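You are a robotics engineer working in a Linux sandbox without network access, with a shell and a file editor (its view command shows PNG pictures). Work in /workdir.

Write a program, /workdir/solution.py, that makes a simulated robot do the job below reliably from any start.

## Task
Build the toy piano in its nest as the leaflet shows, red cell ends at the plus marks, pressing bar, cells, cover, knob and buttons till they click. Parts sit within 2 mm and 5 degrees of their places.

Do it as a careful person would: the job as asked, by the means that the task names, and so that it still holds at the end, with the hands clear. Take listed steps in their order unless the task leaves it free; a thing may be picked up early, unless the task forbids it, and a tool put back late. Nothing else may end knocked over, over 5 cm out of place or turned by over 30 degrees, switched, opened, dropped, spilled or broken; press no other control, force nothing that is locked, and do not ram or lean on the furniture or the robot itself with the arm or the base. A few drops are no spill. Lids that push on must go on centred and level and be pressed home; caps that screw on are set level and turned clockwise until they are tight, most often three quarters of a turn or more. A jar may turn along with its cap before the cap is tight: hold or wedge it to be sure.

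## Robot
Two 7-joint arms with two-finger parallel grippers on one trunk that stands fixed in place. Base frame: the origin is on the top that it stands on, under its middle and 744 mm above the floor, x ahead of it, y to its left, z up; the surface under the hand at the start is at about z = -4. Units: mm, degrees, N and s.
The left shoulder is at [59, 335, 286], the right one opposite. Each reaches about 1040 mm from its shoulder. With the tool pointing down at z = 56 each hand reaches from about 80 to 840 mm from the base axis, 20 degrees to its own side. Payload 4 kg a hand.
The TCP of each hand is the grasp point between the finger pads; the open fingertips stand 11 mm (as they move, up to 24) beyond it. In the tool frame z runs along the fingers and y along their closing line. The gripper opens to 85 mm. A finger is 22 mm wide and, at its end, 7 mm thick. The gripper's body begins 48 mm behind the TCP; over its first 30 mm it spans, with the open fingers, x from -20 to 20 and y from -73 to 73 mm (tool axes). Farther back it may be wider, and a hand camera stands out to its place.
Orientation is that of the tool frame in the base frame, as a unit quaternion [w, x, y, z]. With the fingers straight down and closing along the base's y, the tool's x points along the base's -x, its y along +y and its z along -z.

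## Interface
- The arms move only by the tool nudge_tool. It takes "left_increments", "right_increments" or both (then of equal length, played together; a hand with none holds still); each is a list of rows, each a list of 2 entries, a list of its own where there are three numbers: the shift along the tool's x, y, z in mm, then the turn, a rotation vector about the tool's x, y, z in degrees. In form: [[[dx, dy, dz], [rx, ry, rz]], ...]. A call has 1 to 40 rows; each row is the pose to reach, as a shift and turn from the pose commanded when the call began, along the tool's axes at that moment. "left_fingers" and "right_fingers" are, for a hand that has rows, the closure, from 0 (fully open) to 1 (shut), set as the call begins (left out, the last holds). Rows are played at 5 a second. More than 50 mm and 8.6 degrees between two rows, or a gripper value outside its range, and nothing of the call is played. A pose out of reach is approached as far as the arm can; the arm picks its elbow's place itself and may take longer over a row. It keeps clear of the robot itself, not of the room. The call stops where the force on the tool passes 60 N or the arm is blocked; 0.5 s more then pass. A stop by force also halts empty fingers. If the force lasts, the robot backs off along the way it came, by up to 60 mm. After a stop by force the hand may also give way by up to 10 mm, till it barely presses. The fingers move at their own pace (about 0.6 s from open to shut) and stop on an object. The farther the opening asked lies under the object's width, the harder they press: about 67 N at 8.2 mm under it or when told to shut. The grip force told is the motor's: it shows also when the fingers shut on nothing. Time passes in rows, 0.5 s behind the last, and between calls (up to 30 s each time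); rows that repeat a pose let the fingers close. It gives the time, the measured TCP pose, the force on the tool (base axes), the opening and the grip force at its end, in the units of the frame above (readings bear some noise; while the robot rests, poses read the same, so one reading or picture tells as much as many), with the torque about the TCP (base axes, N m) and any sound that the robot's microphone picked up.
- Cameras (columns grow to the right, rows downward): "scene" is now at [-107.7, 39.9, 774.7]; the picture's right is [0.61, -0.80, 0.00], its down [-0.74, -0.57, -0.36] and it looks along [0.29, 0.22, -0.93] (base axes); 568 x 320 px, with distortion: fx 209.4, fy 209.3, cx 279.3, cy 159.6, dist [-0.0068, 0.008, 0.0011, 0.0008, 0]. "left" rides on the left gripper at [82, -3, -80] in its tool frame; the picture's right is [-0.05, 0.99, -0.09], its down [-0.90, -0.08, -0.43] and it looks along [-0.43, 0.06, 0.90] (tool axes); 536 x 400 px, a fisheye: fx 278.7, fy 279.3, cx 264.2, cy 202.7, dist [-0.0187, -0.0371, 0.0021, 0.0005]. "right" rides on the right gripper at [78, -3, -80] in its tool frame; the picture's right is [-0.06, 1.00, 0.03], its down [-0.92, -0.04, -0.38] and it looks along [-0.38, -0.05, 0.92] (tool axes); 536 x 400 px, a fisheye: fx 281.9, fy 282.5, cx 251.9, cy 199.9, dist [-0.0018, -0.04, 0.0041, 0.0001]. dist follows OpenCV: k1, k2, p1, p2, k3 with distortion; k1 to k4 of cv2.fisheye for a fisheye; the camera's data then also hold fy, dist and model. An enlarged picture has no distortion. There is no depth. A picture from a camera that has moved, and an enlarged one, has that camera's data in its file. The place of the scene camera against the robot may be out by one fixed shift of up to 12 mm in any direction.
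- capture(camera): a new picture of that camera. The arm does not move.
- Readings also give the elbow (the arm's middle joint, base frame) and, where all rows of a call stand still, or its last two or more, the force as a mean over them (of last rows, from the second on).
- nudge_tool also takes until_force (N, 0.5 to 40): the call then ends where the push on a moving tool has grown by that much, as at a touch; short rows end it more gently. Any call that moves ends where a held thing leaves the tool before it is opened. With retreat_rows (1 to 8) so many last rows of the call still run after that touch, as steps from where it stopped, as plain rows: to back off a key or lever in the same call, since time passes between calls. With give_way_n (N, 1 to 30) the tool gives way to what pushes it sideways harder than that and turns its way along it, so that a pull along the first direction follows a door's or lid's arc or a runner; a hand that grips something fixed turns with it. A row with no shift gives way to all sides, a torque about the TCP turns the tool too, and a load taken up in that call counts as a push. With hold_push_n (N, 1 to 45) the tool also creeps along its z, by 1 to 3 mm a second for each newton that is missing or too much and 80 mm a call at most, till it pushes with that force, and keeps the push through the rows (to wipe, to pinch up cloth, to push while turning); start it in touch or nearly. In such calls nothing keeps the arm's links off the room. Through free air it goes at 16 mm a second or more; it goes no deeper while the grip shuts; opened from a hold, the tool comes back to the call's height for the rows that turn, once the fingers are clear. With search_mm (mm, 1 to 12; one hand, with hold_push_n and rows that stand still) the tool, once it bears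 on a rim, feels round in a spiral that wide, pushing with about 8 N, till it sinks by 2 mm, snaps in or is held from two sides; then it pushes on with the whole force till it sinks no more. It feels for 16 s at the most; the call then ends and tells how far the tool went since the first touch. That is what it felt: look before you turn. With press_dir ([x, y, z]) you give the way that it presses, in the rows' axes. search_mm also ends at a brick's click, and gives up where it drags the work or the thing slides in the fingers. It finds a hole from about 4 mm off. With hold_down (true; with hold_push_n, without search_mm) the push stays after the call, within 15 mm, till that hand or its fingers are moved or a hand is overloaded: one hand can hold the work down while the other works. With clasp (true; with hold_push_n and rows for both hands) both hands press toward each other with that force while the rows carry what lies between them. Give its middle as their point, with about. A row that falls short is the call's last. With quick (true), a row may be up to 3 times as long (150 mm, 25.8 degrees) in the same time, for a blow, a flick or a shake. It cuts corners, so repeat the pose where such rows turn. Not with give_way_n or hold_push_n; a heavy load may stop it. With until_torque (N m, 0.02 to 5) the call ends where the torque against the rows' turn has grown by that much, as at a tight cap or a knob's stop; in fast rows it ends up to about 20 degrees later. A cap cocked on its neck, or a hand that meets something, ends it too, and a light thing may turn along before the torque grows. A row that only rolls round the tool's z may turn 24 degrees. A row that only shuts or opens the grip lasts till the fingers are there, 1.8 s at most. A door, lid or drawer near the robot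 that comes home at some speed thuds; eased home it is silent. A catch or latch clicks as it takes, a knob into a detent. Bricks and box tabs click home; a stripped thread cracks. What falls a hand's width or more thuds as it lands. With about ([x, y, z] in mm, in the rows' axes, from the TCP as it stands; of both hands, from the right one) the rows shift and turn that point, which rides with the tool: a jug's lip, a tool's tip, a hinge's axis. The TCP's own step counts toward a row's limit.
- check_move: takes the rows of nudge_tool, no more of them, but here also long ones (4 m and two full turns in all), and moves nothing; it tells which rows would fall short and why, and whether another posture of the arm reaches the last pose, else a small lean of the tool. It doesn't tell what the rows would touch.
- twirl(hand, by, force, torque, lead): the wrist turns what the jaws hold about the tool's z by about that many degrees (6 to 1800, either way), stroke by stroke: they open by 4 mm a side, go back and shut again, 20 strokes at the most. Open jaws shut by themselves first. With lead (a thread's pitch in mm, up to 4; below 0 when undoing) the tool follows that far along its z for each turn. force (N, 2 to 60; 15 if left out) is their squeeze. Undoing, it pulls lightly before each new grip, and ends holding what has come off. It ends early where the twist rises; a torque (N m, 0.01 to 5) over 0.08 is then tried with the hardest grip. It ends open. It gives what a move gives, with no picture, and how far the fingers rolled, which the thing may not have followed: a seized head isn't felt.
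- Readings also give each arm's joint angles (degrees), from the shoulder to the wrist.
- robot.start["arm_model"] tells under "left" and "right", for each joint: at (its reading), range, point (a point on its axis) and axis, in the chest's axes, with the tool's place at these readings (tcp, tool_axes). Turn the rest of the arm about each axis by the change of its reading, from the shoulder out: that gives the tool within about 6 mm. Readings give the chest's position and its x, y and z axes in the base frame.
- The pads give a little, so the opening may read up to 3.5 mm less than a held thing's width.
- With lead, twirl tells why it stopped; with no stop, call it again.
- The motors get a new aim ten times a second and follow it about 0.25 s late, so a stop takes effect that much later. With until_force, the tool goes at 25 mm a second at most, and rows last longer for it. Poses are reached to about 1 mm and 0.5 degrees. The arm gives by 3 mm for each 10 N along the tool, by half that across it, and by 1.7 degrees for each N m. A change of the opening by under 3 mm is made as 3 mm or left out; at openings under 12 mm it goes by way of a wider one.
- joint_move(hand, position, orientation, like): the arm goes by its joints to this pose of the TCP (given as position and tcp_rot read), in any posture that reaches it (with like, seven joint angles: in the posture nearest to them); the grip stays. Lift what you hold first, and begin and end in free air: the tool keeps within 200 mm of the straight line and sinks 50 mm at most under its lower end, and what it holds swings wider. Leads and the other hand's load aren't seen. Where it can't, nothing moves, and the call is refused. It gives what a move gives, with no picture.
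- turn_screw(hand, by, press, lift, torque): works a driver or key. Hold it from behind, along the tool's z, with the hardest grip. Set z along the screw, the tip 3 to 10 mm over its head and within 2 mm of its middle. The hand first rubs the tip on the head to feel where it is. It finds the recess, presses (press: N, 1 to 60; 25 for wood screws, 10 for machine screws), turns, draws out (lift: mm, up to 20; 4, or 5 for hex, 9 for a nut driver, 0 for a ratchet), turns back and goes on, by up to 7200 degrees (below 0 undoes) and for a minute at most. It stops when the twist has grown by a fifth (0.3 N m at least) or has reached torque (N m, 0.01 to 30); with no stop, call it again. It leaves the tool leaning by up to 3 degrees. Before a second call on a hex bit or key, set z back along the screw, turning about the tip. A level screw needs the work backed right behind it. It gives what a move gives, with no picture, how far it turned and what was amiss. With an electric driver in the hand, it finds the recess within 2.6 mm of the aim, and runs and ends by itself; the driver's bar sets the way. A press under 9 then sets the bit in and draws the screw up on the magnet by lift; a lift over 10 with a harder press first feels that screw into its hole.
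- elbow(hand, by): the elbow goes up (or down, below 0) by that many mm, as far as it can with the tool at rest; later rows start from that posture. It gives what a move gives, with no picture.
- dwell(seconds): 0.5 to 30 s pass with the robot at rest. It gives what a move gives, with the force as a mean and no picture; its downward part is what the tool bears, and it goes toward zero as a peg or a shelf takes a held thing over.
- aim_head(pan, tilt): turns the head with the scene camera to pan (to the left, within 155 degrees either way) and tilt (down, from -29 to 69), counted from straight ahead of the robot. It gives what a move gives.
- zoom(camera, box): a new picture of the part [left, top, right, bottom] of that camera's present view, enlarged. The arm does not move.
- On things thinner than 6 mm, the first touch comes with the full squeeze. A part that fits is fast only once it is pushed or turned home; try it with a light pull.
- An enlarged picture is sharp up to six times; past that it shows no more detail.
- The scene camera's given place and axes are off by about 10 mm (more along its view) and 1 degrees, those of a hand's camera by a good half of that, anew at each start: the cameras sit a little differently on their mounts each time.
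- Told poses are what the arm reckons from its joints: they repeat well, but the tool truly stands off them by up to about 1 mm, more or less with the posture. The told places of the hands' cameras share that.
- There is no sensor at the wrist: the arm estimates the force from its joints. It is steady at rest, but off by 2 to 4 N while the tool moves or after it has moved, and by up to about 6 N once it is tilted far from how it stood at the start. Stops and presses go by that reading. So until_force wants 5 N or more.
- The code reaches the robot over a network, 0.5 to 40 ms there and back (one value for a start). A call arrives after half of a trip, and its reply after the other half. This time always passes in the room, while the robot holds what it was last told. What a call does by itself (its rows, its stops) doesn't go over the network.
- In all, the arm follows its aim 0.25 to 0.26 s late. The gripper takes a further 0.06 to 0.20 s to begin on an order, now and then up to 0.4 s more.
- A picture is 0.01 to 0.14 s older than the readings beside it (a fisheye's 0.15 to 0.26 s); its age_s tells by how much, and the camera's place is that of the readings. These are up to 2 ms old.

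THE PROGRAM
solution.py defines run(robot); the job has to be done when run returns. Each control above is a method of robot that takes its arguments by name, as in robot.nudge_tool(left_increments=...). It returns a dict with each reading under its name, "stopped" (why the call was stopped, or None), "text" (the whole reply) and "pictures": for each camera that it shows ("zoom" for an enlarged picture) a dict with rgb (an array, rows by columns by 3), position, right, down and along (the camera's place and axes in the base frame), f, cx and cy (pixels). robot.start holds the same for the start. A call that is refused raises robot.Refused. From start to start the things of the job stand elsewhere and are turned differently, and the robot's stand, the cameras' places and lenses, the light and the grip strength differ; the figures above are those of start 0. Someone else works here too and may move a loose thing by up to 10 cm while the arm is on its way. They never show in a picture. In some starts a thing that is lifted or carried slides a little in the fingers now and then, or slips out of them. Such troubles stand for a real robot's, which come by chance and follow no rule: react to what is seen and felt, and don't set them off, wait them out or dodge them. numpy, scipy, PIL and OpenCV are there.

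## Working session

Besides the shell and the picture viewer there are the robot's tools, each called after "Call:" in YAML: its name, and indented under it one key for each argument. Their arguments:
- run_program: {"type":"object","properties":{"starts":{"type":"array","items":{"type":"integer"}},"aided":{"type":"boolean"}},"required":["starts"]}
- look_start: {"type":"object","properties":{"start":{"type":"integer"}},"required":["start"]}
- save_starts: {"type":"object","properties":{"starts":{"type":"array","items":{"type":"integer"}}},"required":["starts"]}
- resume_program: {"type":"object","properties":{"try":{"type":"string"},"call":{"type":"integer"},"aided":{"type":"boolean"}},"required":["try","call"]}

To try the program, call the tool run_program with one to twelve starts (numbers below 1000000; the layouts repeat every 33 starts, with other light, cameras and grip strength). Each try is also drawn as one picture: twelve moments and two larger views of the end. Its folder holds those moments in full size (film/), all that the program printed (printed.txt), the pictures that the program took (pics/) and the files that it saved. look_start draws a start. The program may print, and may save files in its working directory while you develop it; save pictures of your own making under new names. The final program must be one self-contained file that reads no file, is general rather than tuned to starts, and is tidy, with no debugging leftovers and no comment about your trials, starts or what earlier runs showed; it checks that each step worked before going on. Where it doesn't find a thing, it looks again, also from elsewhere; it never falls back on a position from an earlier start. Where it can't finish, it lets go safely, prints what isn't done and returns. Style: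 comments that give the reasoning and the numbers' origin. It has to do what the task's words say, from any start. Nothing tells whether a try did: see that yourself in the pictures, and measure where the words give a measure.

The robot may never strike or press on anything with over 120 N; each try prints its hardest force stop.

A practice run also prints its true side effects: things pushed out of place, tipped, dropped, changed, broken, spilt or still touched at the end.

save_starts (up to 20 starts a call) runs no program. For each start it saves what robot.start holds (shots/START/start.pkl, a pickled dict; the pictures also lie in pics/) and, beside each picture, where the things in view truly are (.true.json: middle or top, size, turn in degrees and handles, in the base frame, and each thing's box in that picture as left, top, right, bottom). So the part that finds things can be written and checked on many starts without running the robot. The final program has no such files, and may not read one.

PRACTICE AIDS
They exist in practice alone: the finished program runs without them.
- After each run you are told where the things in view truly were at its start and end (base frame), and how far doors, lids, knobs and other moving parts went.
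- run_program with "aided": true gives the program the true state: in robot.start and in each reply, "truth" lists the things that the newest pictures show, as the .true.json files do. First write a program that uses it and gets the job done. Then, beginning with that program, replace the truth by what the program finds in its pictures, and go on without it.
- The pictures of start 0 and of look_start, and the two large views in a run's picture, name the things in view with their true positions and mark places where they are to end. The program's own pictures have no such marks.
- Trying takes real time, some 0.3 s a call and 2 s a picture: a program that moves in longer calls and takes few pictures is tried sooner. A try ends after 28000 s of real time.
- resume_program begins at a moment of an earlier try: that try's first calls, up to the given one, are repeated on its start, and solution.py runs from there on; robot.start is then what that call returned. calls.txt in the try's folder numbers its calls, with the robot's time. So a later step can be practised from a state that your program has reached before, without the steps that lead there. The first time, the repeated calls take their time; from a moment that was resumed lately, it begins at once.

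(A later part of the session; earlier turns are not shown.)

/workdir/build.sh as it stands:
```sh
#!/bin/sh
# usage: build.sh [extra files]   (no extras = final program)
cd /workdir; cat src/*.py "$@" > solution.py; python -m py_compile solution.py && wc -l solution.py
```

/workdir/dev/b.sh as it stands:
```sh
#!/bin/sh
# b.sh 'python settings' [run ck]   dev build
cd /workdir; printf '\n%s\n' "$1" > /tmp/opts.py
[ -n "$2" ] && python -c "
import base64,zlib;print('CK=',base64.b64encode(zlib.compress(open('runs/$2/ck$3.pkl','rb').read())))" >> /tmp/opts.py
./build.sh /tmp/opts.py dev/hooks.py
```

View /workdir/runs/052_start266/film.png

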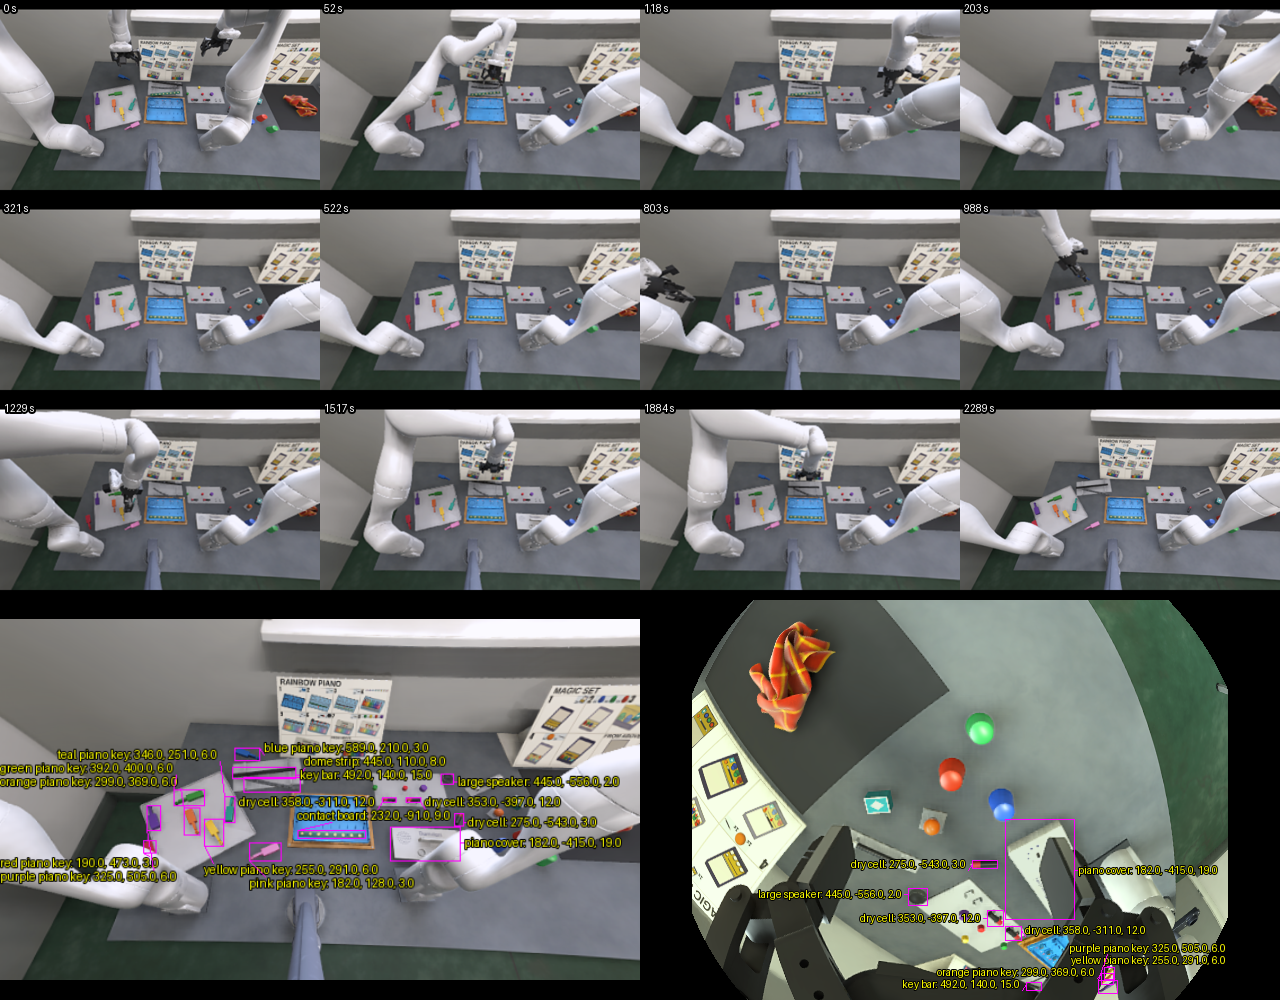

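```bash
cd /workdir && dev/b.sh 'UPTO=15' && cat src/i_find.py
```

```text
2866 solution.py
# ---------------------------------------------------------------------------
# Spotting the parts in a picture of the table.
# ---------------------------------------------------------------------------
def colouring(kind, hue):
    """The kind's colours (a hue, "dark", "grey" or "light"), each with the solids that have it."""
    solids = kind.shape.solids()
    if kind is CELL:
        red, black = Shape(), Shape()
        red.drum((7.9, 0, 0), 7.13, 16.1, axis=0)
        black.drum((-25.2, 0, 0), 7.13, 33.1, axis=0)
        return [(HUES["red"], red.solids()), ("dark", black.solids())]
    if kind is SPEAKER:
        # Its glossy top shows anything from black to light grey.
        return [("grey", solids)]
    return [({BOARD: 152, STRIP: "dark", BAR: "dark", COVER: "light"}.get(kind, hue), solids)]


def outlines(view, kind, hue, table, scale, middle, reach):
    """Places within reach of the middle where that kind's silhouette fits the colours of the view."""
    level = table + kind.rest
    size = np.ptp(kind.shape.corners(), axis=0)
    if kind is SPEAKER:
        rings = Plan(view, level + size[2], middle, reach + size[0], 1).rings(size[0] / 2 * scale, 6)
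        return [Body(kind.shape, shift(*place, level), scale, score ** 2) for place, score in rings]
    plan = Plan(view, level + 4, middle, reach + size.max() / 2, 2 if size.max() > 80 else 1.2)
    colours = colouring(kind, hue)
    extent = np.array(plan.valid.shape[::-1]) * plan.cell
    regions = [(plan.origin + extent / 2, extent.max() / 2, 8)]
    if not isinstance(colours[0][0], str):
        # Only around patches of its colour, unless one is so large (the base, the nest) that it may be joined to that.
        patches = (plan.lay(view.tint(colours[0][0])) > 0.5) & plan.valid
        _, _, stats, middles = cv2.connectedComponentsWithStats(patches.astype(np.uint8))
        share = stats[1:, cv2.CC_STAT_AREA] * plan.cell ** 2 / (size[0] * size[1])
        regions = [(*regions[0][:2], 3)] * int(kind is KEY and any(share > 1.5)) + [
            (plan.origin + place * plan.cell, min(0.7 * size.max(), 75), 1) for place in middles[1:][(share > 0.15) & (share < 3)]]
    if not regions:
        return []
    layers = [(plan.sources(view.darkness() * (1 if colour == "dark" else -1), 0.06) if isinstance(colour, str)
               else plan.sources(view.tint(colour), 0.08), solids) for colour, solids in colours]
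    # From one turn to the next, the far end moves by about 4 mm.
    yaws = [0] if kind.repeat == ROUND else np.arange(0, 180 if kind is COVER else kind.repeat, 500 / size.max())
    found = [body for place, leeway, count in regions
             for body in match_outline(plan, layers, Body(kind.shape, shift(*place, level), scale), leeway, yaws, count)]
    return found + [replace(body, pose=body.pose @ flat(0, 2, 0, 180)) for body in found if kind is COVER]


def purity(view, kind, hue, body):
    """From 0 to 1, how far the body's silhouette has the kind's colours and a band around it has not."""
    px = view.f / view.project(body.middle)[1]
    result = 1.0
    for colour, solids in colouring(kind, hue):
        mask = view.silhouette([body.world(corners) for corners in solids])
        depth, distance = (cv2.distanceTransform(m, cv2.DIST_L2, 3) / px for m in (mask, 1 - mask))
        inside, band = (depth > 2) & view.open, (distance > 2.5) & (distance < 5) & view.open
        if inside.sum() < 8 or band.sum() < 8:
            return 0.0
        if colour == "grey":
            result *= np.mean(view.chroma()[inside] < 0.5)
        elif isinstance(colour, str):
            shade = view.darkness() * (1 if colour == "dark" else -1)
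            coloured = view.chroma() > 0.5
            unlike = (shade < np.percentile(shade[inside], 30) - 0.1) | coloured
            # Rubber or a glossy cell may be of much the same grey as the table.
            result *= max(unlike[band].mean(), 0.6 * (colour == "dark")) * (1 - coloured[inside].mean())
        else:
            tint = view.tint(colour)
            result *= tint[inside].mean() * max(0.0, 1 - 2 * tint[band].mean())
    return float(result)


def hue_of(view, body, part):
    """The mean hue of those of a key's pixels that have about the part's. Overexposed, orange turns yellow."""
    if part.kind is KEY:
        weights = view.silhouette([body.world(corners) for corners in body.shape.solids()]) * view.tint(part.hue)
        weights = weights * np.where(view.smooth.max(2) < 245, 1, 0.02)
        return part.hue + np.sum(weights * wrap(view.hsv[..., 0] - part.hue)) / (weights.sum() + 1)
    return None


def freedom(kind, across, up, angle):
    """Doubts for a fit, without the turn that a round part does not show."""
    return across, across, up, angle * (kind is not CELL), angle, angle * (kind.repeat != ROUND), 0


def best_fit(kind, body, views, doubt, others=(), **options):
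    """Like fit; for the plain bar, slid to where its ends are; for the limp strip, with the bend that suits it best."""
    if kind is BAR:
        rough = fit(body, views, doubt, others, **options)
        # Its shadow makes it seem rolled by up to 9 degrees where it lies flat.
        roll = (np.degrees(np.arctan2(*rough.pose[2, 1:3])) + 45) % 90 - 45
        if abs(roll) < 10:
            rough, doubt = turned(rough, turn(X * -roll)), np.multiply(doubt, (1, 1, 1, 0, 1, 1, 1))
        # Its sides match anywhere along it, so only its ends and holes count here.
        ends = [fit(Body(body.shape.crosswise(0.05), rough.pose @ shift(X * x), rough.scale), views,
                    (0.7, 0.3, 0, 0, 0, 0, 0), others, widths=(0.5, 0.3, 0.2)) for x in span(10, 1)]
        best = max(ends, key=lambda end: (end.score - 0.4) * end.count - 0.5 * gap(end.pose, body.pose)[0])
        return fit(replace(rough, pose=best.pose), views, doubt, others, widths=(0.5, 0.3, 0.2))
    if kind is not STRIP:
        return fit(body, views, doubt, others, **options)

    @cache
    def bent(curl):
        return fit(replace(body, shape=strip_shape(curl)), views, doubt, others, **options)

    curl = max(range(-30, 16, 5), key=lambda curl: bent(curl).score)
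    return max((bent(curl + more) for more in range(-2, 3)), key=lambda found: found.score)


def second_opinion(kind, body, start, spread, views, doubt, others=()):
    """A poor fit may have caught on the wrong edges; a wider search from the start replaces it if that is clearly better."""
    if body.score > 0.85:
        return body
    other = best_fit(kind, shaken(start, views, spread), views, doubt, others, widths=(0.8, 0.5, 0.3, 0.2))
    return other if other.score > body.score + 0.04 else body


def pinned_down(kind, body, view):
    """The body fitted to one view, from a place good to 3 mm across the line of sight.

    Its height stays, and its scale takes up the error in that.
    """
    swing = 0 if kind.repeat == ROUND else min(np.degrees(6 / kind.size), 9)
    lean = min(600 / kind.size, 10)
    doubt, widths = (5, 5, 0, lean * (kind is not CELL), lean, swing, 0.03), (1.2, 0.8, 0.5, 0.3, 0.2)
    found = [fit(centred(body), [view], doubt, widths=widths,
                 search=(span(3, 1), span(3, 1), 0, 0, 0, np.unique(swing * span(1, 0.25)), 0))]
    if kind.long:
        slid = fit(replace(found[0], shape=body.shape.crosswise(0.85)), [view], (30, 0, 0, 0, 0, 0, 0.03), widths=(0.8, 0.5),
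                   search=(span(35, 0.5), 0, 0, 0, 0, 0, span(0.03, 0.005)))
        found = [fit(centred(rough), [view], doubt, widths=widths[1:])
                 for rough in (replace(slid, shape=body.shape), between_ends(body, view))]
    found = [replace(body, score=body.score * marks_found(kind, body, [view], (0.5, 0.5, 0, 0, 0, 0, 0))) for body in found]
    return max(found, key=lambda body: body.score)


def between_ends(body, view):
    """The long body with each end sought by itself: the shadow beside it can mislead by its whole width."""
    edges, half = visible_edges(body, view), body.shape.rows[:, 0].max()
    x = edges.points[:, 0] / half
    slopes = np.stack([view.project(body.world(edges.points + axis))[0] - edges.uv for axis in (X, Y)], axis=-1)
    grid = np.dstack(np.meshgrid(span(36, 0.75), span(21, 0.75)))
    ends = []
    for chosen in (x < -0.85, x > 0.85):
        end = replace(edges, uv=edges.uv[chosen], normal=edges.normal[chosen], mm_per_px=edges.mm_per_px[chosen])
        scores = closeness(end, slopes[chosen] @ grid.reshape(-1, 2).T, 0.8).sum(0).reshape(grid.shape[:2])
        ends.append([grid[row, column] for (column, row), _ in peaks_of(np.float32(scores), 25, 4)])
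    pairs = np.array([(a, b) for a, b in itertools.product(*ends)])
    moves = pairs.mean(1).T + x[:, None, None] * (pairs[:, 1] - pairs[:, 0]).T / 2
    scores = (1 + 3 * (np.abs(x) > 0.85)) @ closeness(edges, slopes @ moves, 0.8) * (np.ptp(pairs[..., 0], axis=1) < 0.08 * half)
    a, b = (body.world((side * half + dx, dy, 0)) for side, (dx, dy) in zip((-1, 1), pairs[np.argmax(scores)]))
    return replace(body, pose=flat(*(a + b) / 2, np.degrees(np.arctan2(*(b - a)[1::-1]))), scale=np.linalg.norm(b - a) / 2 / half)


def marks_found(kind, body, views, doubt, others=()):
    """Any long shadow has two straight sides; the ends, holes, pads and domes of both halves tell a long part."""
    result = 1.0
    if kind.long:
        marks = body.shape.crosswise(0.05)
        for half in (marks.only(marks.rows[:, 0] < 0), marks.only(marks.rows[:, 0] > 0)):
            shown = max(np.mean(view.sees(body.world(half.rows[:, :3]))) for view in views)
            found = fit(replace(body, shape=half), views, doubt, others, widths=(doubt[0], 0.4, 0.2))
            result *= shown * found.score + (1 - shown) * 0.55
    return result


def spot(view, part, table, scale, middle, reach, hints=()):
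    """The things in the view that look like that part; true ones score 0.4 or more."""
    found, kind = [], part.kind
    for rough in outlines(view, kind, part.hue, table + 12 * part.astray, scale, middle, reach) + list(hints):
        if rough.score > 0.25 and view.sees(rough.middle[None])[0]:
            body = pinned_down(kind, rough, view)
            if part.astray and body.score < 0.55:
                # A part that has fallen may lie on any face, so its colour and rough outline have to do.
                body = replace(rough, score=0.45 + 0.2 * body.score)
            likeness = min(rough.score / 0.65, 1) * purity(view, kind, part.hue, body)
            score = body.score * likeness ** (0.5 if kind.long or part.astray else 1)
            if score > 0.2:
                found.append(replace(body, score=score, scale=scale, hue=hue_of(view, body, part)))
    return found


def racked_bar(rough, views, table):
    """The bar, from a view from above and a slanting one. Each of its ends is on its rail, or has come off it onto the table."""
    found, sight = [], rough.middle - views[0].eye
    for height, pitch in ((BAR.rest, 0), (8, 4), (8, -4), (0, 0)):
        origin = rough.pose[:3, 3] + sight * (table + height - rough.pose[2, 3]) / sight[2]
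        body = replace(rough, pose=flat(*origin, yaw_of(rough.pose)) @ turn(Y * pitch))
        body = fit(sighted(body, views[0]), views, (0, 1, 2, 0, 1, 0.5, 0), widths=(0.8, 0.5, 0.3),
                   search=(0, span(3, 0.5), span(4, 0.5), 0, span(1.5, 0.25), span(1, 0.25), 0))
        found.append(best_fit(BAR, centred(body), views, freedom(BAR, 1, 1, 1), widths=(0.5, 0.3, 0.2)))
    return max(found, key=lambda body: body.score * marks_found(BAR, body, views, (0.5, 0.5, 0, 0, 0, 0, 0)))


def attitudes(kind):
    """Turns from standing upright to the ways in which a fallen part may lie."""
    if kind.repeat == ROUND:
        return [np.eye(4), DOWN] + [turn(Z * yaw) @ turn(X * tilt) for yaw in range(0, 360, 30) for tilt in (40, 90, 140)]
    # A cell looks the same all round, and the bar the same from below.
    rolls = {CELL: [0], COVER: [0], BAR: range(-60, 120, 30)}.get(kind, range(0, 360, 30))
    return [turn((Y if kind is KEY else X) * roll) for roll in rolls]


def fallen(views, part, guess, piano):
    """The part, lying anyhow within some 40 mm of the guess, from views from several sides."""
    kind = part.kind
    level = guess.pose[2, 3] - kind.rest
    roughs = [(rough.score * (0.1 + purity(view, kind, part.hue, rough)), rough, view) for view in views
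              for rough in outlines(view, kind, part.hue, level, guess.scale, guess.middle, 30) if apart(rough, guess) < 70]
    roughs = sorted(roughs, key=lambda rough: -rough[0])[:4] + [(0, guess, views[0])]
    swing = min(1000 / kind.size, 15)
    spread = np.array([4 + 10 * kind.long, 4, 10, 10, 15 if kind is KEY else swing, swing / 2])

    def sought(body, view, heading, share):
        """The least sure direction is the line of sight."""
        axes = shift(body.middle) @ toward(view.eye - body.middle) @ turn(Z * heading)
        return shaken(replace(body, pivot=inv(body.pose) @ axes, shape=kind.laid), views, spread * share)

    def refined(bodies, refit):
        return [refit(centred(body), views, freedom(kind, 2, 2, 8), [piano]) for body in bodies]

    def on_top(body):
        """A dark gap between two things matches best where the part would be sunk in the table."""
        lowest = body.world(np.vstack(body.shape.solids()))[:, 2].min() - (piano.pose[2, 3] - FLOOR_HEIGHT)
        return np.interp(lowest, (-12, -4), (0.4, 1))

    def merit(body):
        """A wrong face may match as well as the right one, but with fewer edges."""
        colour = np.mean([purity(view, kind, part.hue, body) for view in views])
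        return (body.score * on_top(body) - 0.45) * np.sqrt(body.count) * min(colour + 0.05, 0.4)

    found = [sought(turned(rough, attitude), view, yaw_of(rough.pose), 1)
             for (_, rough, view), attitude in itertools.product(roughs, attitudes(kind))]
    found.sort(key=lambda body: -body.score)
    found = sorted(refined([guess] + found[:35], fit), key=merit, reverse=True)[:6]
    # A pose that suits one view may still be off along that view's line of sight.
    found += refined([sought(body, view, yaw_of(body.pose), 0.5) for body in found[:3] for view in views], fit)
    found = refined(sorted(found, key=merit, reverse=True)[:8], partial(best_fit, kind))
    body, marks = max(((body, marks_found(kind, body, views, (1.5, 1.5, 3, 5, 3, 1, 0), [piano])) for body in found),
                      key=lambda pair: merit(pair[0]) * pair[1])
    if kind is CELL:
        body.pose = body.pose @ turn(X * -np.degrees(np.arctan2(body.pose[2, 1], body.pose[2, 2])))
    if kind is BAR and body.pose[:3, 2] @ guess.pose[:3, 2] < -0.5:
        body = turned(body, DOWN)
    colour = max(purity(view, kind, part.hue, body) for view in views)
    # A pose that is mostly hidden has few edges to miss.
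    shown = body.count / sum(len(visible_edges(body, view).index) + 1 for view in views)
    score = body.score * marks * on_top(body) * min(colour / 0.3, 1) * min(shown / 0.5, 1)
    return replace(body, score=score, hue=hue_of(views[0], body, part))
```

Call:
run_program:
  starts: [266,269,272,274]
  aided: true

```text
start 266: the program ran to its end; ended at 1213 s after 641 calls; force stops 0; side effects: none; picture: runs/053_start266/film.png
truly, at the start (base frame, mm): contact board middle [419.0, -106.0, 10.0], turned -86.0 degrees; dome strip middle [473.0, -110.0, 11.0], turned -94.0 degrees; red piano key middle [222.0, 404.0, 3.0], turned 110.0 degrees; orange piano key middle [333.0, 257.0, 6.0], turned 100.0 degrees; yellow piano key middle [268.0, 195.0, 6.0], turned 106.0 degrees; green piano key middle [431.0, 260.0, 6.0], turned 8.0 degrees; teal piano key middle [344.0, 131.0, 6.0], turned -109.0 degrees; blue piano key middle [587.0, 209.0, 3.0], turned 154.0 degrees; purple piano key middle [396.0, 380.0, 6.0], turned -79.0 degrees; pink piano key middle [182.0, 128.0, 3.0], turned 23.0 degrees; large speaker middle [445.0, -556.0, 2.0], turned 63.0 degrees; key bar middle [512.0, -128.0, 13.0], turned 79.0 degrees; dry cell middle [358.0, -311.0, 12.0], turned 87.0 degrees; dry cell middle [353.0, -397.0, 12.0], turned 87.0 degrees; dry cell middle [275.0, -543.0, 3.0], turned -38.0 degrees; piano cover middle [182.0, -415.0, 19.0], turned -97.0 degrees
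truly, at the end (base frame, mm): contact board middle [233.0, -91.0, 9.0], turned -94.0 degrees; dome strip middle [233.0, -91.0, 15.0], turned 86.0 degrees; red piano key middle [267.0, 2.0, 26.0], turned -94.0 degrees; orange piano key middle [265.0, -25.0, 26.0], turned -95.0 degrees; yellow piano key middle [263.0, -52.0, 26.0], turned -94.0 degrees; green piano key middle [261.0, -79.0, 26.0], turned -94.0 degrees; teal piano key middle [259.0, -107.0, 26.0], turned -95.0 degrees; blue piano key middle [257.0, -134.0, 26.0], turned -95.0 degrees; purple piano key middle [255.0, -162.0, 26.0], turned -94.0 degrees; pink piano key middle [253.0, -189.0, 26.0], turned -94.0 degrees; large speaker middle [348.0, -5.0, 13.0], turned 15.0 degrees; key bar middle [303.0, -97.0, 36.0], turned 86.0 degrees; dry cell middle [338.0, -170.0, 17.0], turned -94.0 degrees; dry cell middle [342.0, -117.0, 17.0], turned -94.0 degrees; dry cell middle [346.0, -64.0, 18.0], turned -94.0 degrees; piano cover middle [182.0, -415.0, 19.0], turned -97.0 degrees
yellow key: it slipped out of the fingers
speaker: it slipped out of the fingers
All parts are fitted, but these do not look right: cover, purple knob, red button, yellow button, green button.

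start 269: the program ran to its end; ended at 966 s after 559 calls; force stops 0; side effects: none; picture: runs/053_start269/film.png
truly, at the start (base frame, mm): contact board middle [510.0, 309.0, 13.0], turned 74.0 degrees; dome strip middle [560.0, 297.0, 14.0], turned -105.0 degrees; red piano key middle [569.0, 519.0, 10.0], turned -132.0 degrees; orange piano key middle [188.0, 508.0, 6.0], turned 152.0 degrees; yellow piano key middle [721.0, 536.0, 6.0], turned -155.0 degrees; green piano key middle [552.0, 795.0, 6.0], turned 70.0 degrees; teal piano key middle [408.0, 576.0, 10.0], turned 179.0 degrees; blue piano key middle [568.0, 627.0, 10.0], turned 64.0 degrees; purple piano key middle [467.0, 726.0, 10.0], turned 146.0 degrees; pink piano key middle [622.0, 682.0, 10.0], turned -122.0 degrees; large speaker middle [259.0, -29.0, 5.0], turned 126.0 degrees; key bar middle [611.0, 300.0, 16.0], turned 75.0 degrees; dry cell middle [429.0, 122.0, 11.0], turned -88.0 degrees; dry cell middle [303.0, 107.0, 6.0], turned 76.0 degrees; dry cell middle [363.0, -35.0, 11.0], turned 93.0 degrees; piano cover middle [173.0, 90.0, 21.0], turned -102.0 degrees
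truly, at the end (base frame, mm): contact board middle [337.0, 360.0, 12.0], turned -104.0 degrees; dome strip middle [337.0, 360.0, 17.0], turned 75.0 degrees; red piano key middle [386.0, 443.0, 28.0], turned -104.0 degrees; orange piano key middle [380.0, 418.0, 28.0], turned -105.0 degrees; yellow piano key middle [373.0, 392.0, 28.0], turned -105.0 degrees; green piano key middle [366.0, 366.0, 28.0], turned -105.0 degrees; teal piano key middle [360.0, 340.0, 28.0], turned -105.0 degrees; blue piano key middle [353.0, 315.0, 28.0], turned -105.0 degrees; purple piano key middle [346.0, 289.0, 28.0], turned -104.0 degrees; pink piano key middle [339.0, 263.0, 28.0], turned -105.0 degrees; large speaker middle [462.0, 422.0, 15.0], turned -23.0 degrees; key bar middle [404.0, 343.0, 38.0], turned 76.0 degrees; dry cell middle [450.0, 366.0, 20.0], turned -104.0 degrees; dry cell middle [437.0, 316.0, 20.0], turned -105.0 degrees; dry cell middle [424.0, 266.0, 20.0], turned -104.0 degrees; piano cover middle [173.0, 90.0, 21.0], turned -102.0 degrees
yellow key: it slipped out of the fingers
All parts are fitted, but these do not look right: cover, purple knob, red button, yellow button, green button.

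start 272: the program ran to its end; ended at 1236 s after 662 calls; force stops 0; side effects: none; picture: runs/053_start272/film.png
truly, at the start (base frame, mm): contact board middle [440.0, 346.0, 5.0], turned 81.0 degrees; dome strip middle [493.0, 350.0, 6.0], turned -88.0 degrees; red piano key middle [408.0, 712.0, 2.0], turned 3.0 degrees; orange piano key middle [144.0, 751.0, -2.0], turned -165.0 degrees; yellow piano key middle [567.0, 634.0, -2.0], turned 177.0 degrees; green piano key middle [422.0, 876.0, -2.0], turned -87.0 degrees; teal piano key middle [300.0, 679.0, 2.0], turned -86.0 degrees; blue piano key middle [312.0, 621.0, 2.0], turned -75.0 degrees; purple piano key middle [164.0, 560.0, -2.0], turned -16.0 degrees; pink piano key middle [429.0, 598.0, 2.0], turned -38.0 degrees; large speaker middle [497.0, -114.0, 1.0], turned 176.0 degrees; key bar middle [548.0, 346.0, 8.0], turned 91.0 degrees; dry cell middle [419.0, 180.0, -2.0], turned 131.0 degrees; dry cell middle [429.0, 26.0, 4.0], turned 45.0 degrees; dry cell middle [429.0, -115.0, 4.0], turned -43.0 degrees; piano cover middle [165.0, 31.0, 14.0], turned -83.0 degrees
truly, at the end (base frame, mm): contact board middle [251.0, 342.0, 4.0], turned 92.0 degrees; dome strip middle [251.0, 343.0, 10.0], turned -88.0 degrees; red piano key middle [275.0, 439.0, 21.0], turned -88.0 degrees; orange piano key middle [276.0, 412.0, 21.0], turned -89.0 degrees; yellow piano key middle [277.0, 384.0, 21.0], turned -88.0 degrees; green piano key middle [278.0, 357.0, 21.0], turned -89.0 degrees; teal piano key middle [279.0, 330.0, 21.0], turned -88.0 degrees; blue piano key middle [280.0, 303.0, 21.0], turned -89.0 degrees; purple piano key middle [281.0, 275.0, 21.0],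 turned -88.0 degrees; pink piano key middle [282.0, 248.0, 21.0], turned -87.0 degrees; large speaker middle [357.0, 440.0, 8.0], turned -150.0 degrees; key bar middle [322.0, 345.0, 31.0], turned -88.0 degrees; dry cell middle [364.0, 276.0, 13.0], turned -88.0 degrees; dry cell middle [361.0, 381.0, 13.0], turned -89.0 degrees; dry cell middle [362.0, 329.0, 13.0], turned -88.0 degrees; piano cover middle [165.0, 31.0, 14.0], turned -83.0 degrees
speaker: it slipped out of the fingers
speaker: it slipped out of the fingers
speaker: it slipped out of the fingers
All parts are fitted, but these do not look right: cover, purple knob, red button, yellow button, green button.

start 274: the program ran to its end; ended at 910 s after 535 calls; force stops 0; side effects: none; picture: runs/053_start274/film.png
truly, at the start (base frame, mm): contact board middle [467.0, 197.0, 7.0], turned 84.0 degrees; dome strip middle [520.0, 191.0, 8.0], turned -98.0 degrees; red piano key middle [347.0, 537.0, 3.0], turned -89.0 degrees; orange piano key middle [516.0, 440.0, 3.0], turned 66.0 degrees; yellow piano key middle [351.0, 613.0, 3.0], turned -124.0 degrees; green piano key middle [533.0, 599.0, 3.0], turned -129.0 degrees; teal piano key middle [656.0, 457.0, -1.0], turned -4.0 degrees; blue piano key middle [156.0, 379.0, -1.0], turned 17.0 degrees; purple piano key middle [658.0, 678.0, -1.0], turned 80.0 degrees; pink piano key middle [248.0, 622.0, -1.0], turned -15.0 degrees; large speaker middle [497.0, -200.0, -1.0], turned -128.0 degrees; key bar middle [557.0, 197.0, 10.0], turned 85.0 degrees; dry cell middle [378.0, 30.0, -1.0], turned -91.0 degrees; dry cell middle [383.0, -66.0, 5.0], turned -24.0 degrees; dry cell middle [395.0, -251.0, 5.0], turned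 -139.0 degrees; piano cover middle [199.0, -72.0, 15.0], turned -123.0 degrees
truly, at the end (base frame, mm): contact board middle [283.0, 223.0, 6.0], turned 82.0 degrees; dome strip middle [283.0, 223.0, 11.0], turned -97.0 degrees; red piano key middle [322.0, 311.0, 22.0], turned -97.0 degrees; orange piano key middle [318.0, 286.0, 22.0], turned -98.0 degrees; yellow piano key middle [315.0, 259.0, 22.0], turned -97.0 degrees; green piano key middle [311.0, 233.0, 22.0], turned -97.0 degrees; teal piano key middle [308.0, 207.0, 22.0], turned -98.0 degrees; blue piano key middle [305.0, 181.0, 22.0], turned -98.0 degrees; purple piano key middle [301.0, 154.0, 22.0], turned -98.0 degrees; pink piano key middle [297.0, 128.0, 22.0], turned -98.0 degrees; large speaker middle [399.0, 299.0, 9.0], turned 88.0 degrees; key bar middle [351.0, 214.0, 31.0], turned -98.0 degrees; dry cell middle [380.0, 142.0, 14.0], turned -97.0 degrees; dry cell middle [387.0, 192.0, 14.0], turned -97.0 degrees; dry cell middle [394.0, 243.0, 13.0], turned -98.0 degrees; piano cover middle [199.0, -72.0, 15.0], turned -123.0 degrees
blue key: it slipped out of the fingers
All parts are fitted, but these do not look right: cover, purple knob, red button, yellow button, green button.
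```

```bash
cd /workdir && cat > dev/p.py <<'EOF'
# p.py cols size run:index ...   montage of a run's own zoom pictures (index into sorted list, or cNNN = first at/after call)
import sys,glob,cv2,numpy as np
cols,size=int(sys.argv[1]),int(sys.argv[2]); ims=[]
for a in sys.argv[3:]:
    if ':' in a: r,a=a.split(':')
    fs=sorted(glob.glob('runs/%s/pics/*_zoom.png'%r),key=lambda f:int(f.split('/')[-1].split('_')[0]))
    f=fs[int(a)] if a[0]!='c' else [f for f in fs if int(f.split('/')[-1].split('_')[0])>=int(a[1:])][0]
    im=cv2.resize(cv2.imread(f),(size,size),interpolation=cv2.INTER_AREA)
    cv2.putText(im,r[-3:]+' '+f.split('/')[-1][:-9],(3,16),0,0.6,(0,255,255),2); ims.append(im)
while len(ims)%cols: ims.append(ims[0]*0)
cv2.imwrite('v/a.png',np.vstack([np.hstack(ims[i:i+cols]) for i in range(0,len(ims),cols)]))
EOF
python3 dev/p.py 3 440 052_start272:-2 -3 -4 052_start274:-1 -2 -3; cat src/j_plan.py | sed -n '1,36p;84,206p'
```

```text
# ---------------------------------------------------------------------------
# Choosing the hand and the grasp.
# ---------------------------------------------------------------------------
TAKE_GAP, LEAVE_GAP = 8.0, 3.5      # how much wider than a part the fingers stand to take it and to let it go
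MEET_GAP = 20.0                     # and to take it from the other hand
DETOUR = 45                         # the cost of setting a part down on the way and taking it anew


@cache
def grasp_pose(grip, scale, heading, tilt):
    """The TCP in the part's frame. The hand tilts about its closing line, so the pads stay flat on the part."""
    x, up = (a.ravel() for a in np.meshgrid(span(11, 0.25), np.arange(0, 30, 0.25)))
    pad = np.column_stack([x, 0 * x, fingertip(grip.width * scale) - up])
    rounded = np.hypot(np.maximum(np.abs(x) - 8, 0), np.maximum(3 - up, 0)) <= 3
    pad = apply(hand_pose(heading, tilt), pad[rounded])
    lift = grip.tips * scale - pad[:, 2].min()
    touch = pad[pad[:, 2] + lift < grip.top * scale].mean(0)
    return shift(*(np.array(grip.place) * scale - touch[:2]), lift) @ hand_pose(heading, tilt)


def finger_points(opening):
    """Points all over the last 30 mm of both fingers: the pads, and the links behind them."""
    x, y, up = (a.ravel() for a in np.meshgrid(np.linspace(-1, 1, 14), span(1, 0.2), (0, 4, 7.5, 12.5, 18, 24, 30)))
    pads = np.column_stack([10 * x, np.copysign(opening / 2, y) + 6.6 * y, fingertip(opening) - up])
    links = pads * (0.8, 1, 1) + np.outer(y * np.interp(up, (7.5, 12.5), (4.7, 6.6)), Y)
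    return np.vstack([pads, links[up > 7]])


def fingertip_marks(opening):
    """Two slabs just beyond the fingertips, to stand for whatever they have run into."""
    marks = Shape()
    for y in (-opening / 2 - 6.6, opening / 2):
        marks.box((-8, y, fingertip(opening) - 1), (8, y + 6.6, fingertip(opening) + 3), edges=False)
    return marks


    for grip, back, tilt in itertools.product(dict.fromkeys(grips), (0, 180), (0, 13, -13, 20, -20, 30, 40, 50)):
        if back and kind.repeat < 360:
            continue
        opening = grip.width * body.scale + spare
        for yaw in range(0, 360, kind.repeat):
            grasp = turn(Z * yaw) @ grasp_pose(grip, body.scale, grip.heading + back, tilt)
            T = body.pose @ grasp
            strains = {arm: arm.strain(opening, T, shift(Z * 70) @ T) for arm in arms}
            if min(strains.values()) < np.inf:
                # Tilted backward, the camera comes low and sees the part at a glancing angle.
                cost = grip.cost + max(tilt ** 2 / 40, -1.5 * tilt) + hindrance(T, opening)
                for arm, strain in strains.items():
                    manner = Manner(arm, grip, grip.heading + back, tilt)
                    if cost + strain < found.get(manner, [np.inf])[0]:
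                        found[manner] = (cost + strain, grasp)
    return found


@dataclass
class Carry:
    """One hand takes a part with one grasp and sets it down with another that the part's symmetry makes alike."""
    cost: float
    manner: Manner
    take: np.ndarray
    leave: np.ndarray


def best_carry(start, end, failures):
    """The cheapest manner that both sets of holds share; one that has failed costs more each time, and so does its arm."""
    carries = [Carry(start[manner][0] + end[manner][0] + sum(20 * (other == manner) + 8 * (other.arm is manner.arm) for other in failures),
                     manner, start[manner][1], end[manner][1]) for manner in start if manner in end]
    return min(carries, key=lambda carry: carry.cost, default=Carry(np.inf, None, None, None))


def pinch_poses(pinch, body, tilts):
    """Costs, sides, tilts and poses of the TCP for that pinch. The pads square up a part that sits 24 degrees askew."""
    frame = body.pose_at(pinch.place[0])
    line = frame[:3, :3] @ pinch.line
    heading, slope = np.degrees([np.arctan2(line[1], line[0]), np.arcsin(np.clip(line[2], -1, 1))])
    for side, tilt, askew in itertools.product((90, -90), tilts, span(24, 8)):
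        lean = slope - askew * np.copysign(1, slope)
        # Leaning more than the part does is a last resort, to keep off a wall.
        excess = max(0, -8 - askew, askew - np.clip(abs(slope), 8, 16))
        # Leaning farther, the knuckles would come down to the height of the base's pins.
        if abs(lean) < 36:
            yield (lean ** 2 / 30 + tilt ** 2 / 60 + 1.3 * abs(askew) + 12 * excess + abs(pinch.place[0]) / 2, side, tilt,
                   shift(apply(frame, np.array(pinch.place) * body.scale)) @ turn(unit(np.cross(line, Z)) * lean)
                   @ hand_pose(heading + side, tilt) @ shift(Z * (pinch.reach - fingertip(pinch.width))))


def stands_up(grasp):
    """Whether the hand can set the part upright on the table with this grasp."""
    return grasp[2, 2] < -0.6 and abs(grasp[2, 1]) < 0.45


def between_fins(pinches, body, piano):
    """The pinches of a long part that lies on the base, slid so that every other one is between two fins."""
    slide = round((body.local(piano.world((KEY_X[4], -45, 0)))[0] + 7) % 14 - 7)
    return [replace(pinch, place=(pinch.place[0] + slide, *pinch.place[1:])) for pinch in pinches]


def best_pinch(arms, part, pinches, obstacles, seen):
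    """How to pick up a part that lies anyhow. seen(T, opening) gives the cost of what a picture shows in the way."""
    carries = [Carry(np.inf, None, None, None)]
    for pinch in pinches:
        width = pinch.width * part.body.scale
        for cost, side, tilt, T in pinch_poses(pinch, part.body, (0, 20, 45)):
            grasp = inv(part.body.pose_at(pinch.place[0])) @ T
            # The fingers need room both open and shut, but may stop a little short.
            cost += (12 * np.sqrt(sum(crowding(raised(T, 2), width + spare, obstacles) for spare in (0, TAKE_GAP)))
                     + seen(T, width + TAKE_GAP) + DETOUR * (not stands_up(grasp)) + part.slip_cost(tilt))
            for arm in arms:
                manner = Manner(arm, pinch, side, tilt)
                failed = sum(other.grip == pinch for other in part.failures) + part.failures.count(manner)
                carries.append(Carry(cost + arm.strain(width + TAKE_GAP, T, raised(T, 70)) + 15 * failed,
                                     manner, grasp, grasp))
    return min(carries, key=lambda carry: carry.cost)


def carry_askew(arm, T):
    """Brings a long part to above T, turned by 30 degrees on the way, unless it has to turn farther anyhow.

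    Should it fall, it then comes to lie across the base's walls and rail, not in a groove too narrow for the fingers.
    """
    here, there = arm.aloft(arm.aim), arm.aloft(T)
    ways = [(0, [])]
    for yaw, share in itertools.product((30, -30, 20, -20), (0, 0.1, 0.2)):
        poses = [U @ arm.load.pose @ turn(Z * yaw) @ inv(arm.load.pose) for U in (blend(here, there, share), there)]
        poses = [U for U in poses if arm.strain(arm.opening, U) < 40 and arm.clearance(U, load=arm.load) > 10]
        if gap(here, there)[1] < 90:
            ways.append((50 * share + sum(arm.strain(arm.opening, U) - 40 - 2 * abs(yaw) for U in poses), poses))
    for U in min(ways, key=lambda way: way[0])[1]:
        arm.travel(U)


def meeting(giver, kind):
    """Where the hands can meet in the air so that the other one takes the load from its top side.

    Gives the giver's pose, the taker's pinch and its grasp, or None.
    """
    taker, load = giver.other, giver.load
    own, grasps = giver.balls(np.eye(4)), []
    for pinch in kind.pinches:
        for cost, _, _, grasp in pinch_poses(pinch, Body(kind.laid, np.eye(4), load.scale), (0, 20)):
            balls = taker.balls(load.pose @ grasp, pinch.width + MEET_GAP)
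            room = np.min(np.linalg.norm(own[:, None, :3] - balls[:, :3], axis=2) - own[:, 3:] - balls[:, 3])
            if room > 5:
                grasps.append((cost + 3 * max(0, 15 - room) + gap(load.pose @ grasp, np.eye(4))[0] / 2, pinch, grasp))
    options = [(np.inf, None)]
    places = [(280, 0), (360, 0), (440, 0), (360, 120), (360, -120)]
    for (cost, pinch, grasp), place, lean, spin in itertools.product(
            sorted(grasps, key=lambda option: option[0])[:6], places, (45, 70, 90), range(0, 360, 30)):
        T = shift(*place, giver.room.table + 200) @ turn(X * -giver.sign * lean) @ hand_pose(spin, 0)
        U = T @ load.pose @ grasp
        # Each hand comes from its own side. The limp strip must not stand on end.
        if U[1, 2] * giver.sign > 0.4 and U[2, 2] < 0.3:
            for arm, V in ((giver, T), (taker, U)):
                drawn_back = V @ shift(Z * -90)
                cost += arm.strain(WIDE, V, drawn_back) + 3 * max(0, 50 - arm.clearance(drawn_back, WIDE))
            options.append((cost + 100 * kind.long * abs((T @ load.pose)[2, 0]), (T, pinch, grasp)))
    return min(options, key=lambda option: option[0])[1]
```

View /workdir/v/a.png

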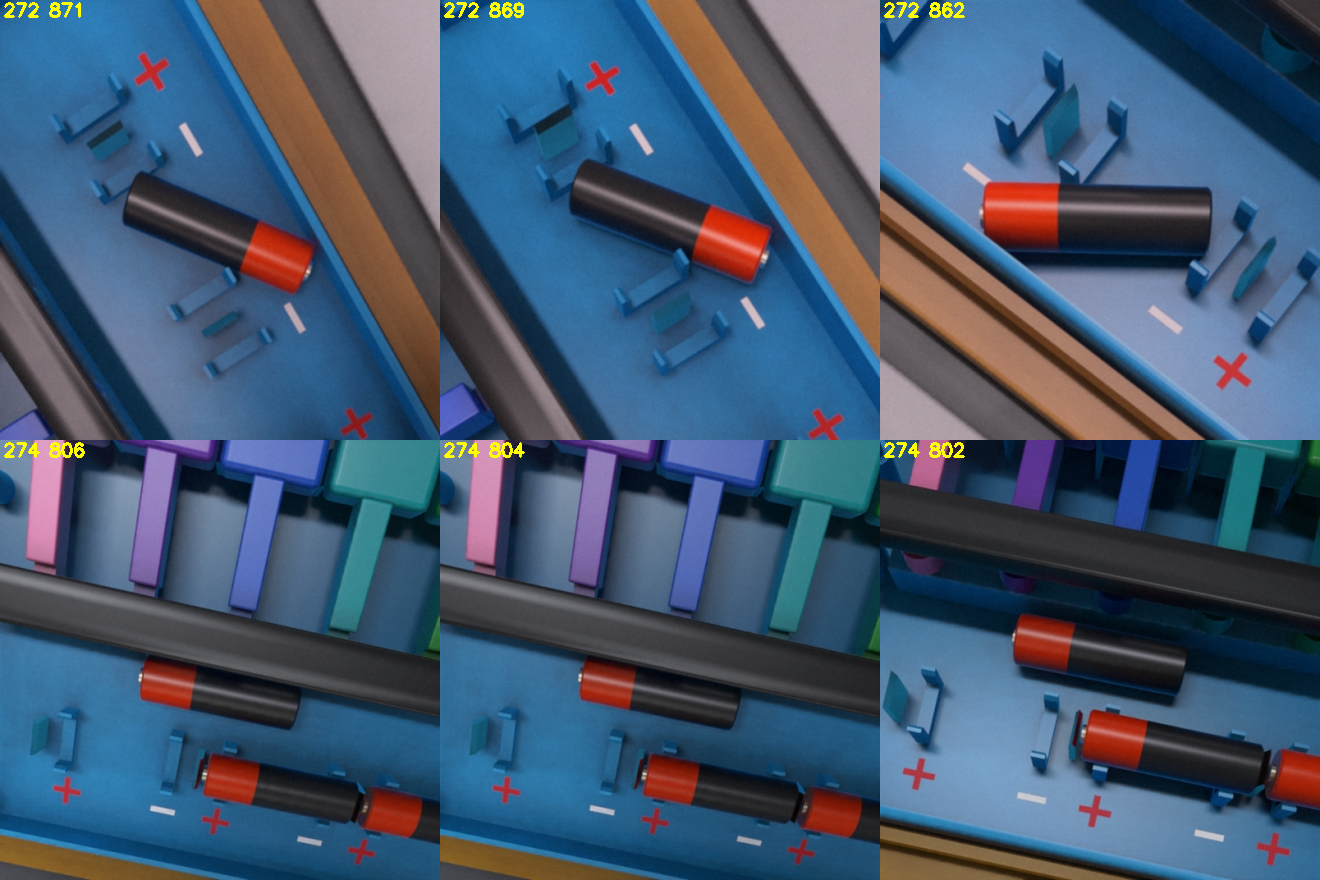

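```bash
cd /workdir && grep -n -i "slip\|left the\|thud" runs/052_start266/calls.txt | head; awk '$2>215 && $2<330' runs/052_start266/calls.txt | grep -c . ; awk '$2>215 && $2<330 && $4=="zoom"{printf "%s:%s ",$1,$2}' runs/052_start266/calls.txt; echo; ls runs/052_start266/pics | grep zoom.png | sort -n | sed -n '28,50p' | tr '\n' ' '; cat src/h_kit.py
```

```text
45
101:219.5 104:229.2 115:249.4 117:253.6 119:256.0 120:270.0 124:276.0 126:280.5 128:284.9 130:289.1 132:294.3 134:298.9 136:304.1 138:308.6 142:321.1 144:326.5 
109_zoom.png 116_zoom.png 117_zoom.png 126_zoom.png 130_zoom.png 142_zoom.png 145_zoom.png 147_zoom.png 148_zoom.png 153_zoom.png 155_zoom.png 158_zoom.png 160_zoom.png 162_zoom.png 164_zoom.png 167_zoom.png 169_zoom.png 174_zoom.png 176_zoom.png 181_zoom.png 184_zoom.png 187_zoom.png 191_zoom.png # ---------------------------------------------------------------------------
# The parts: how each kind is held, and where each one belongs.
# ---------------------------------------------------------------------------
HUES = dict(red=3, orange=26, yellow=50, green=129, teal=179, blue=224, purple=268, pink=332)
ROUND = 15      # a round part counts as looking the same after every turn of so many degrees


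@dataclass(frozen=True)
class Grip:
    """Where the pads take an upright part. Lengths are in the part's own frame, at scale 1."""
    width: float            # between the pads
    tips: float             # the height down to which the fingertips reach
    top: float              # the part's height there
    place: tuple = (0, 0)
    heading: int = 0        # the way that the held faces run
    cost: float = 0.0
    slack: float = 1.6      # how far short of that the fingertips may stop

    @property
    def depth(self):
        return self.top - self.tips

    def shifted(self, *offsets):
        """This grip, and the same at these offsets along x, for where something is in the way."""
        return [replace(self, place=(x, self.place[1]), cost=20 * (abs(x) > abs(offsets[0]))) for x in offsets]


@dataclass(frozen=True)
class Pinch:
    """Where the pads may take a part that lies anyhow, from any side that is square to their closing line."""
    place: tuple
    line: tuple
    width: float
    reach: float            # how far beyond that place the fingertips go
    depth: float = 10.0
    slack: float = 3.0


@dataclass(eq=False)
class Kind:
    name: str
    shape: Shape
    repeat: int             # the turn after which it looks the same
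    grips: list
    pinches: list
    entry: float            # how far above its seat it meets the pins or rims that guide it
    rest: float = 3.0       # about how high above the table its origin waits
    squeeze: float = 9.0    # how far under its width the fingers are told to close
    drop: float = 0.0       # how far above its seat it is let go, where the fingers have no room lower down
    droop: float = 0.0      # how far its ends hang down in the hand, as they swing
    clicks: bool = False

    @property
    def size(self):
        return self.shape.size

    @property
    def long(self):
        return self.repeat == 180

    @property
    def laid(self):
        """Its shape on a flat surface; the strip's own is that in which it sags between the rails of its rack."""
        return strip_shape() if self is STRIP else self.shape

    def misfit(self, body, seat):
        """How far the body is off that seat, in mm or degrees, leaving out turns that do not show."""
        off, half = inv(seat.pose) @ body.pose, self.repeat / 2
        spin = 0 if self.repeat == ROUND else abs((yaw_of(off) + half) % self.repeat - half)
        return max(np.linalg.norm(off[:3, 3]), tilt_of(off) - 1, spin - 1)


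def along(*sections):
    """Pinches every 14 mm along a long part, from (height of the middle, line, width, reach)."""
    return [Pinch((x, 0, z), tuple(line), width, reach) for x in span(42, 14) for z, line, width, reach in sections]


def all_round(diameter, height, reach):
    return ([Pinch((0, 0, height / 2), tuple(turn(Z * yaw)[:3, 0]), diameter, reach) for yaw in range(0, 180, ROUND)]
            + [Pinch((0, 0, height / 2), tuple(Z), height, 0)])


# The board and the rubber strip are held by their edges, so gently, and deep, since the pads ride up
# over less than 2 mm; the board between two of the base's fins. A key's body has neighbours 2 mm
# away, but the stems are 20 mm apart. The plain bar is held off its middle, so that the camera sees
# one of its ends. The rings around the speaker and the buttons are 6 mm high.
BOARD = Kind("contact board", board_shape(), 180, Grip(22, -2.3, 1.6).shifted(14, -14, 42, -42),
             along((0.8, Y, 22, 3), (0.8, Z, 1.6, -3)), 10.6, rest=13.6, squeeze=3.5, drop=7.5)
STRIP = Kind("dome strip", strip_shape(8), 180, [Grip(16, -2.3, 2.8, slack=3.5)],
             along((1.4, Y, 16, 3), (4.4, Z, 8.8, 2)), 9, rest=7, squeeze=3.5, drop=3.5, droop=45)
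KEY = Kind("key", key_shape(), 360,
           [Grip(8.1, 5, 13.75, (0, -22), 90, slack=4), Grip(25.8, 4, 14, (0, -72), 90, 30, slack=5)],
           [Pinch((0, y, 7), tuple(line), width, reach) for y, line, width, reach in (
               (-22, X, 8.1, 2), (-22, Z, 13.75, 3), (-55, X, 25.8, 2), (-55, Z, 14, -3), (-75, X, 25.8, 2))], 14, rest=2)
BAR = Kind("key bar", bar_shape(), 180, Grip(14, 1.5, 8).shifted(28, 56),
           along((4, Y, 14, 3), (4, Z, 8, 1)), 7.5, rest=13.6, clicks=True)
SPEAKER = Kind("speaker", speaker_shape(), ROUND, [Grip(39.6, 6, 12)], all_round(39.6, 12, 0), 6, squeeze=5, drop=3)
CELL = Kind("cell", cell_shape(), 360, Grip(14.3, -3.5, 3.5).shifted(0, 20, -20) + [Grip(50.4, -3.5, 3.5, (0, 0), 90, 20)],
            [Pinch((x, 0, 0), tuple(turn(X * roll)[:3, 1]), 14.3, 3.5) for x in span(20, 10) for roll in (0, 25, -25)]
            + [Pinch((0, 0, 0), tuple(X), 50.4, 3)], 12.3, rest=12, clicks=True)
COVER = Kind("cover", cover_shape(), 360, Grip(8.6, 7.5, 24, (0, 9.3), slack=4).shifted(0, 25, -25),
             [Pinch((0, 9.3, 14), tuple(Y), 8.6, 5)], 8, rest=22.7, clicks=True)
BUTTON = Kind("button", cap_shape(8.95, 12.85, 6.8, 15.7), ROUND, [Grip(17.9, 7, 12.85)],
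              all_round(17.9, 14, -0.5), 6, rest=4, clicks=True)
KNOB = Kind("knob", cap_shape(12.45, 13.4, 11.1, 15.2), ROUND, [Grip(24.9, 5, 13.4, slack=3.5)],
            all_round(24.9, 14, 0), 9, rest=4, clicks=True)


@dataclass(eq=False)
class Part:
    name: str
    kind: Kind
    seat: np.ndarray        # its pose on the base
    colour: str = None
    hue: float = None       # the middle of the hues in which it is sought
    body: Body = None       # where it was last known to be
    home: np.ndarray = None     # where it was first found
    located: bool = False   # whether it should still be there
    astray: bool = False    # whether it has fallen, and may lie on any face
    dropped: bool = False   # whether no hand has gone for it since it fell
    seated: bool = False
    detours: int = 0        # how often it has been set down on the way
    failures: list = field(default_factory=list)    # the manners of holding it that did not work out
    bumps: list = field(default_factory=list)       # where the fingers met something beside it

    @property
    def looks(self):
        """The same for parts that can stand in for each other."""
        return self.kind.name, self.colour

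    def slip_cost(self, tilt):
        """Off a flat surface, only the corners of tilted pads get hold of the board's thin edges."""
        racked = not self.astray or self.home is not None and gap(self.body.pose, self.home)[0] < 8
        return 0 if self.kind is not BOARD or racked or tilt_of(self.body.pose) > 10 else 4 * max(0, 20 - abs(tilt))


def parts_list(hues, redness):
    """The parts in the leaflet's order, with the colours read from it and the cells turned to the plus marks."""
    def coloured(kind, seats, seen, names):
        _, order = linear_sum_assignment(wrap(np.subtract.outer(seen, [HUES[name] for name in names])) ** 2)
        return [Part(f"{names[i]} {kind.name}", kind, seat, names[i], HUES[names[i]]) for i, seat in zip(order, seats)]

    names = list(HUES)
    return [Part(BOARD.name, BOARD, shift(0, -72, 2.05)),
            Part(STRIP.name, STRIP, shift(0, -72, 3.65)),
            *coloured(KEY, [shift(x, 0, 12.8) for x in KEY_X], hues[:8], names),
            Part(BAR.name, BAR, shift(0, 0, 25.6)),
            Part(SPEAKER.name, SPEAKER, shift(-96, 39, 0)),
            *[Part(f"cell {i + 1}", CELL, flat(x, 41, 10.9, 0 if redness[i] > 0 else 180)) for i, x in enumerate(CELL_X)],
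            Part(COVER.name, COVER, shift(0, 19, 38.7)),
            *coloured(KNOB, [shift(94, 27, 38.7)], hues[11:], names),
            *coloured(BUTTON, [shift(x, -14, 38.7) for x in SOCKET_X], hues[8:11], names)]
```

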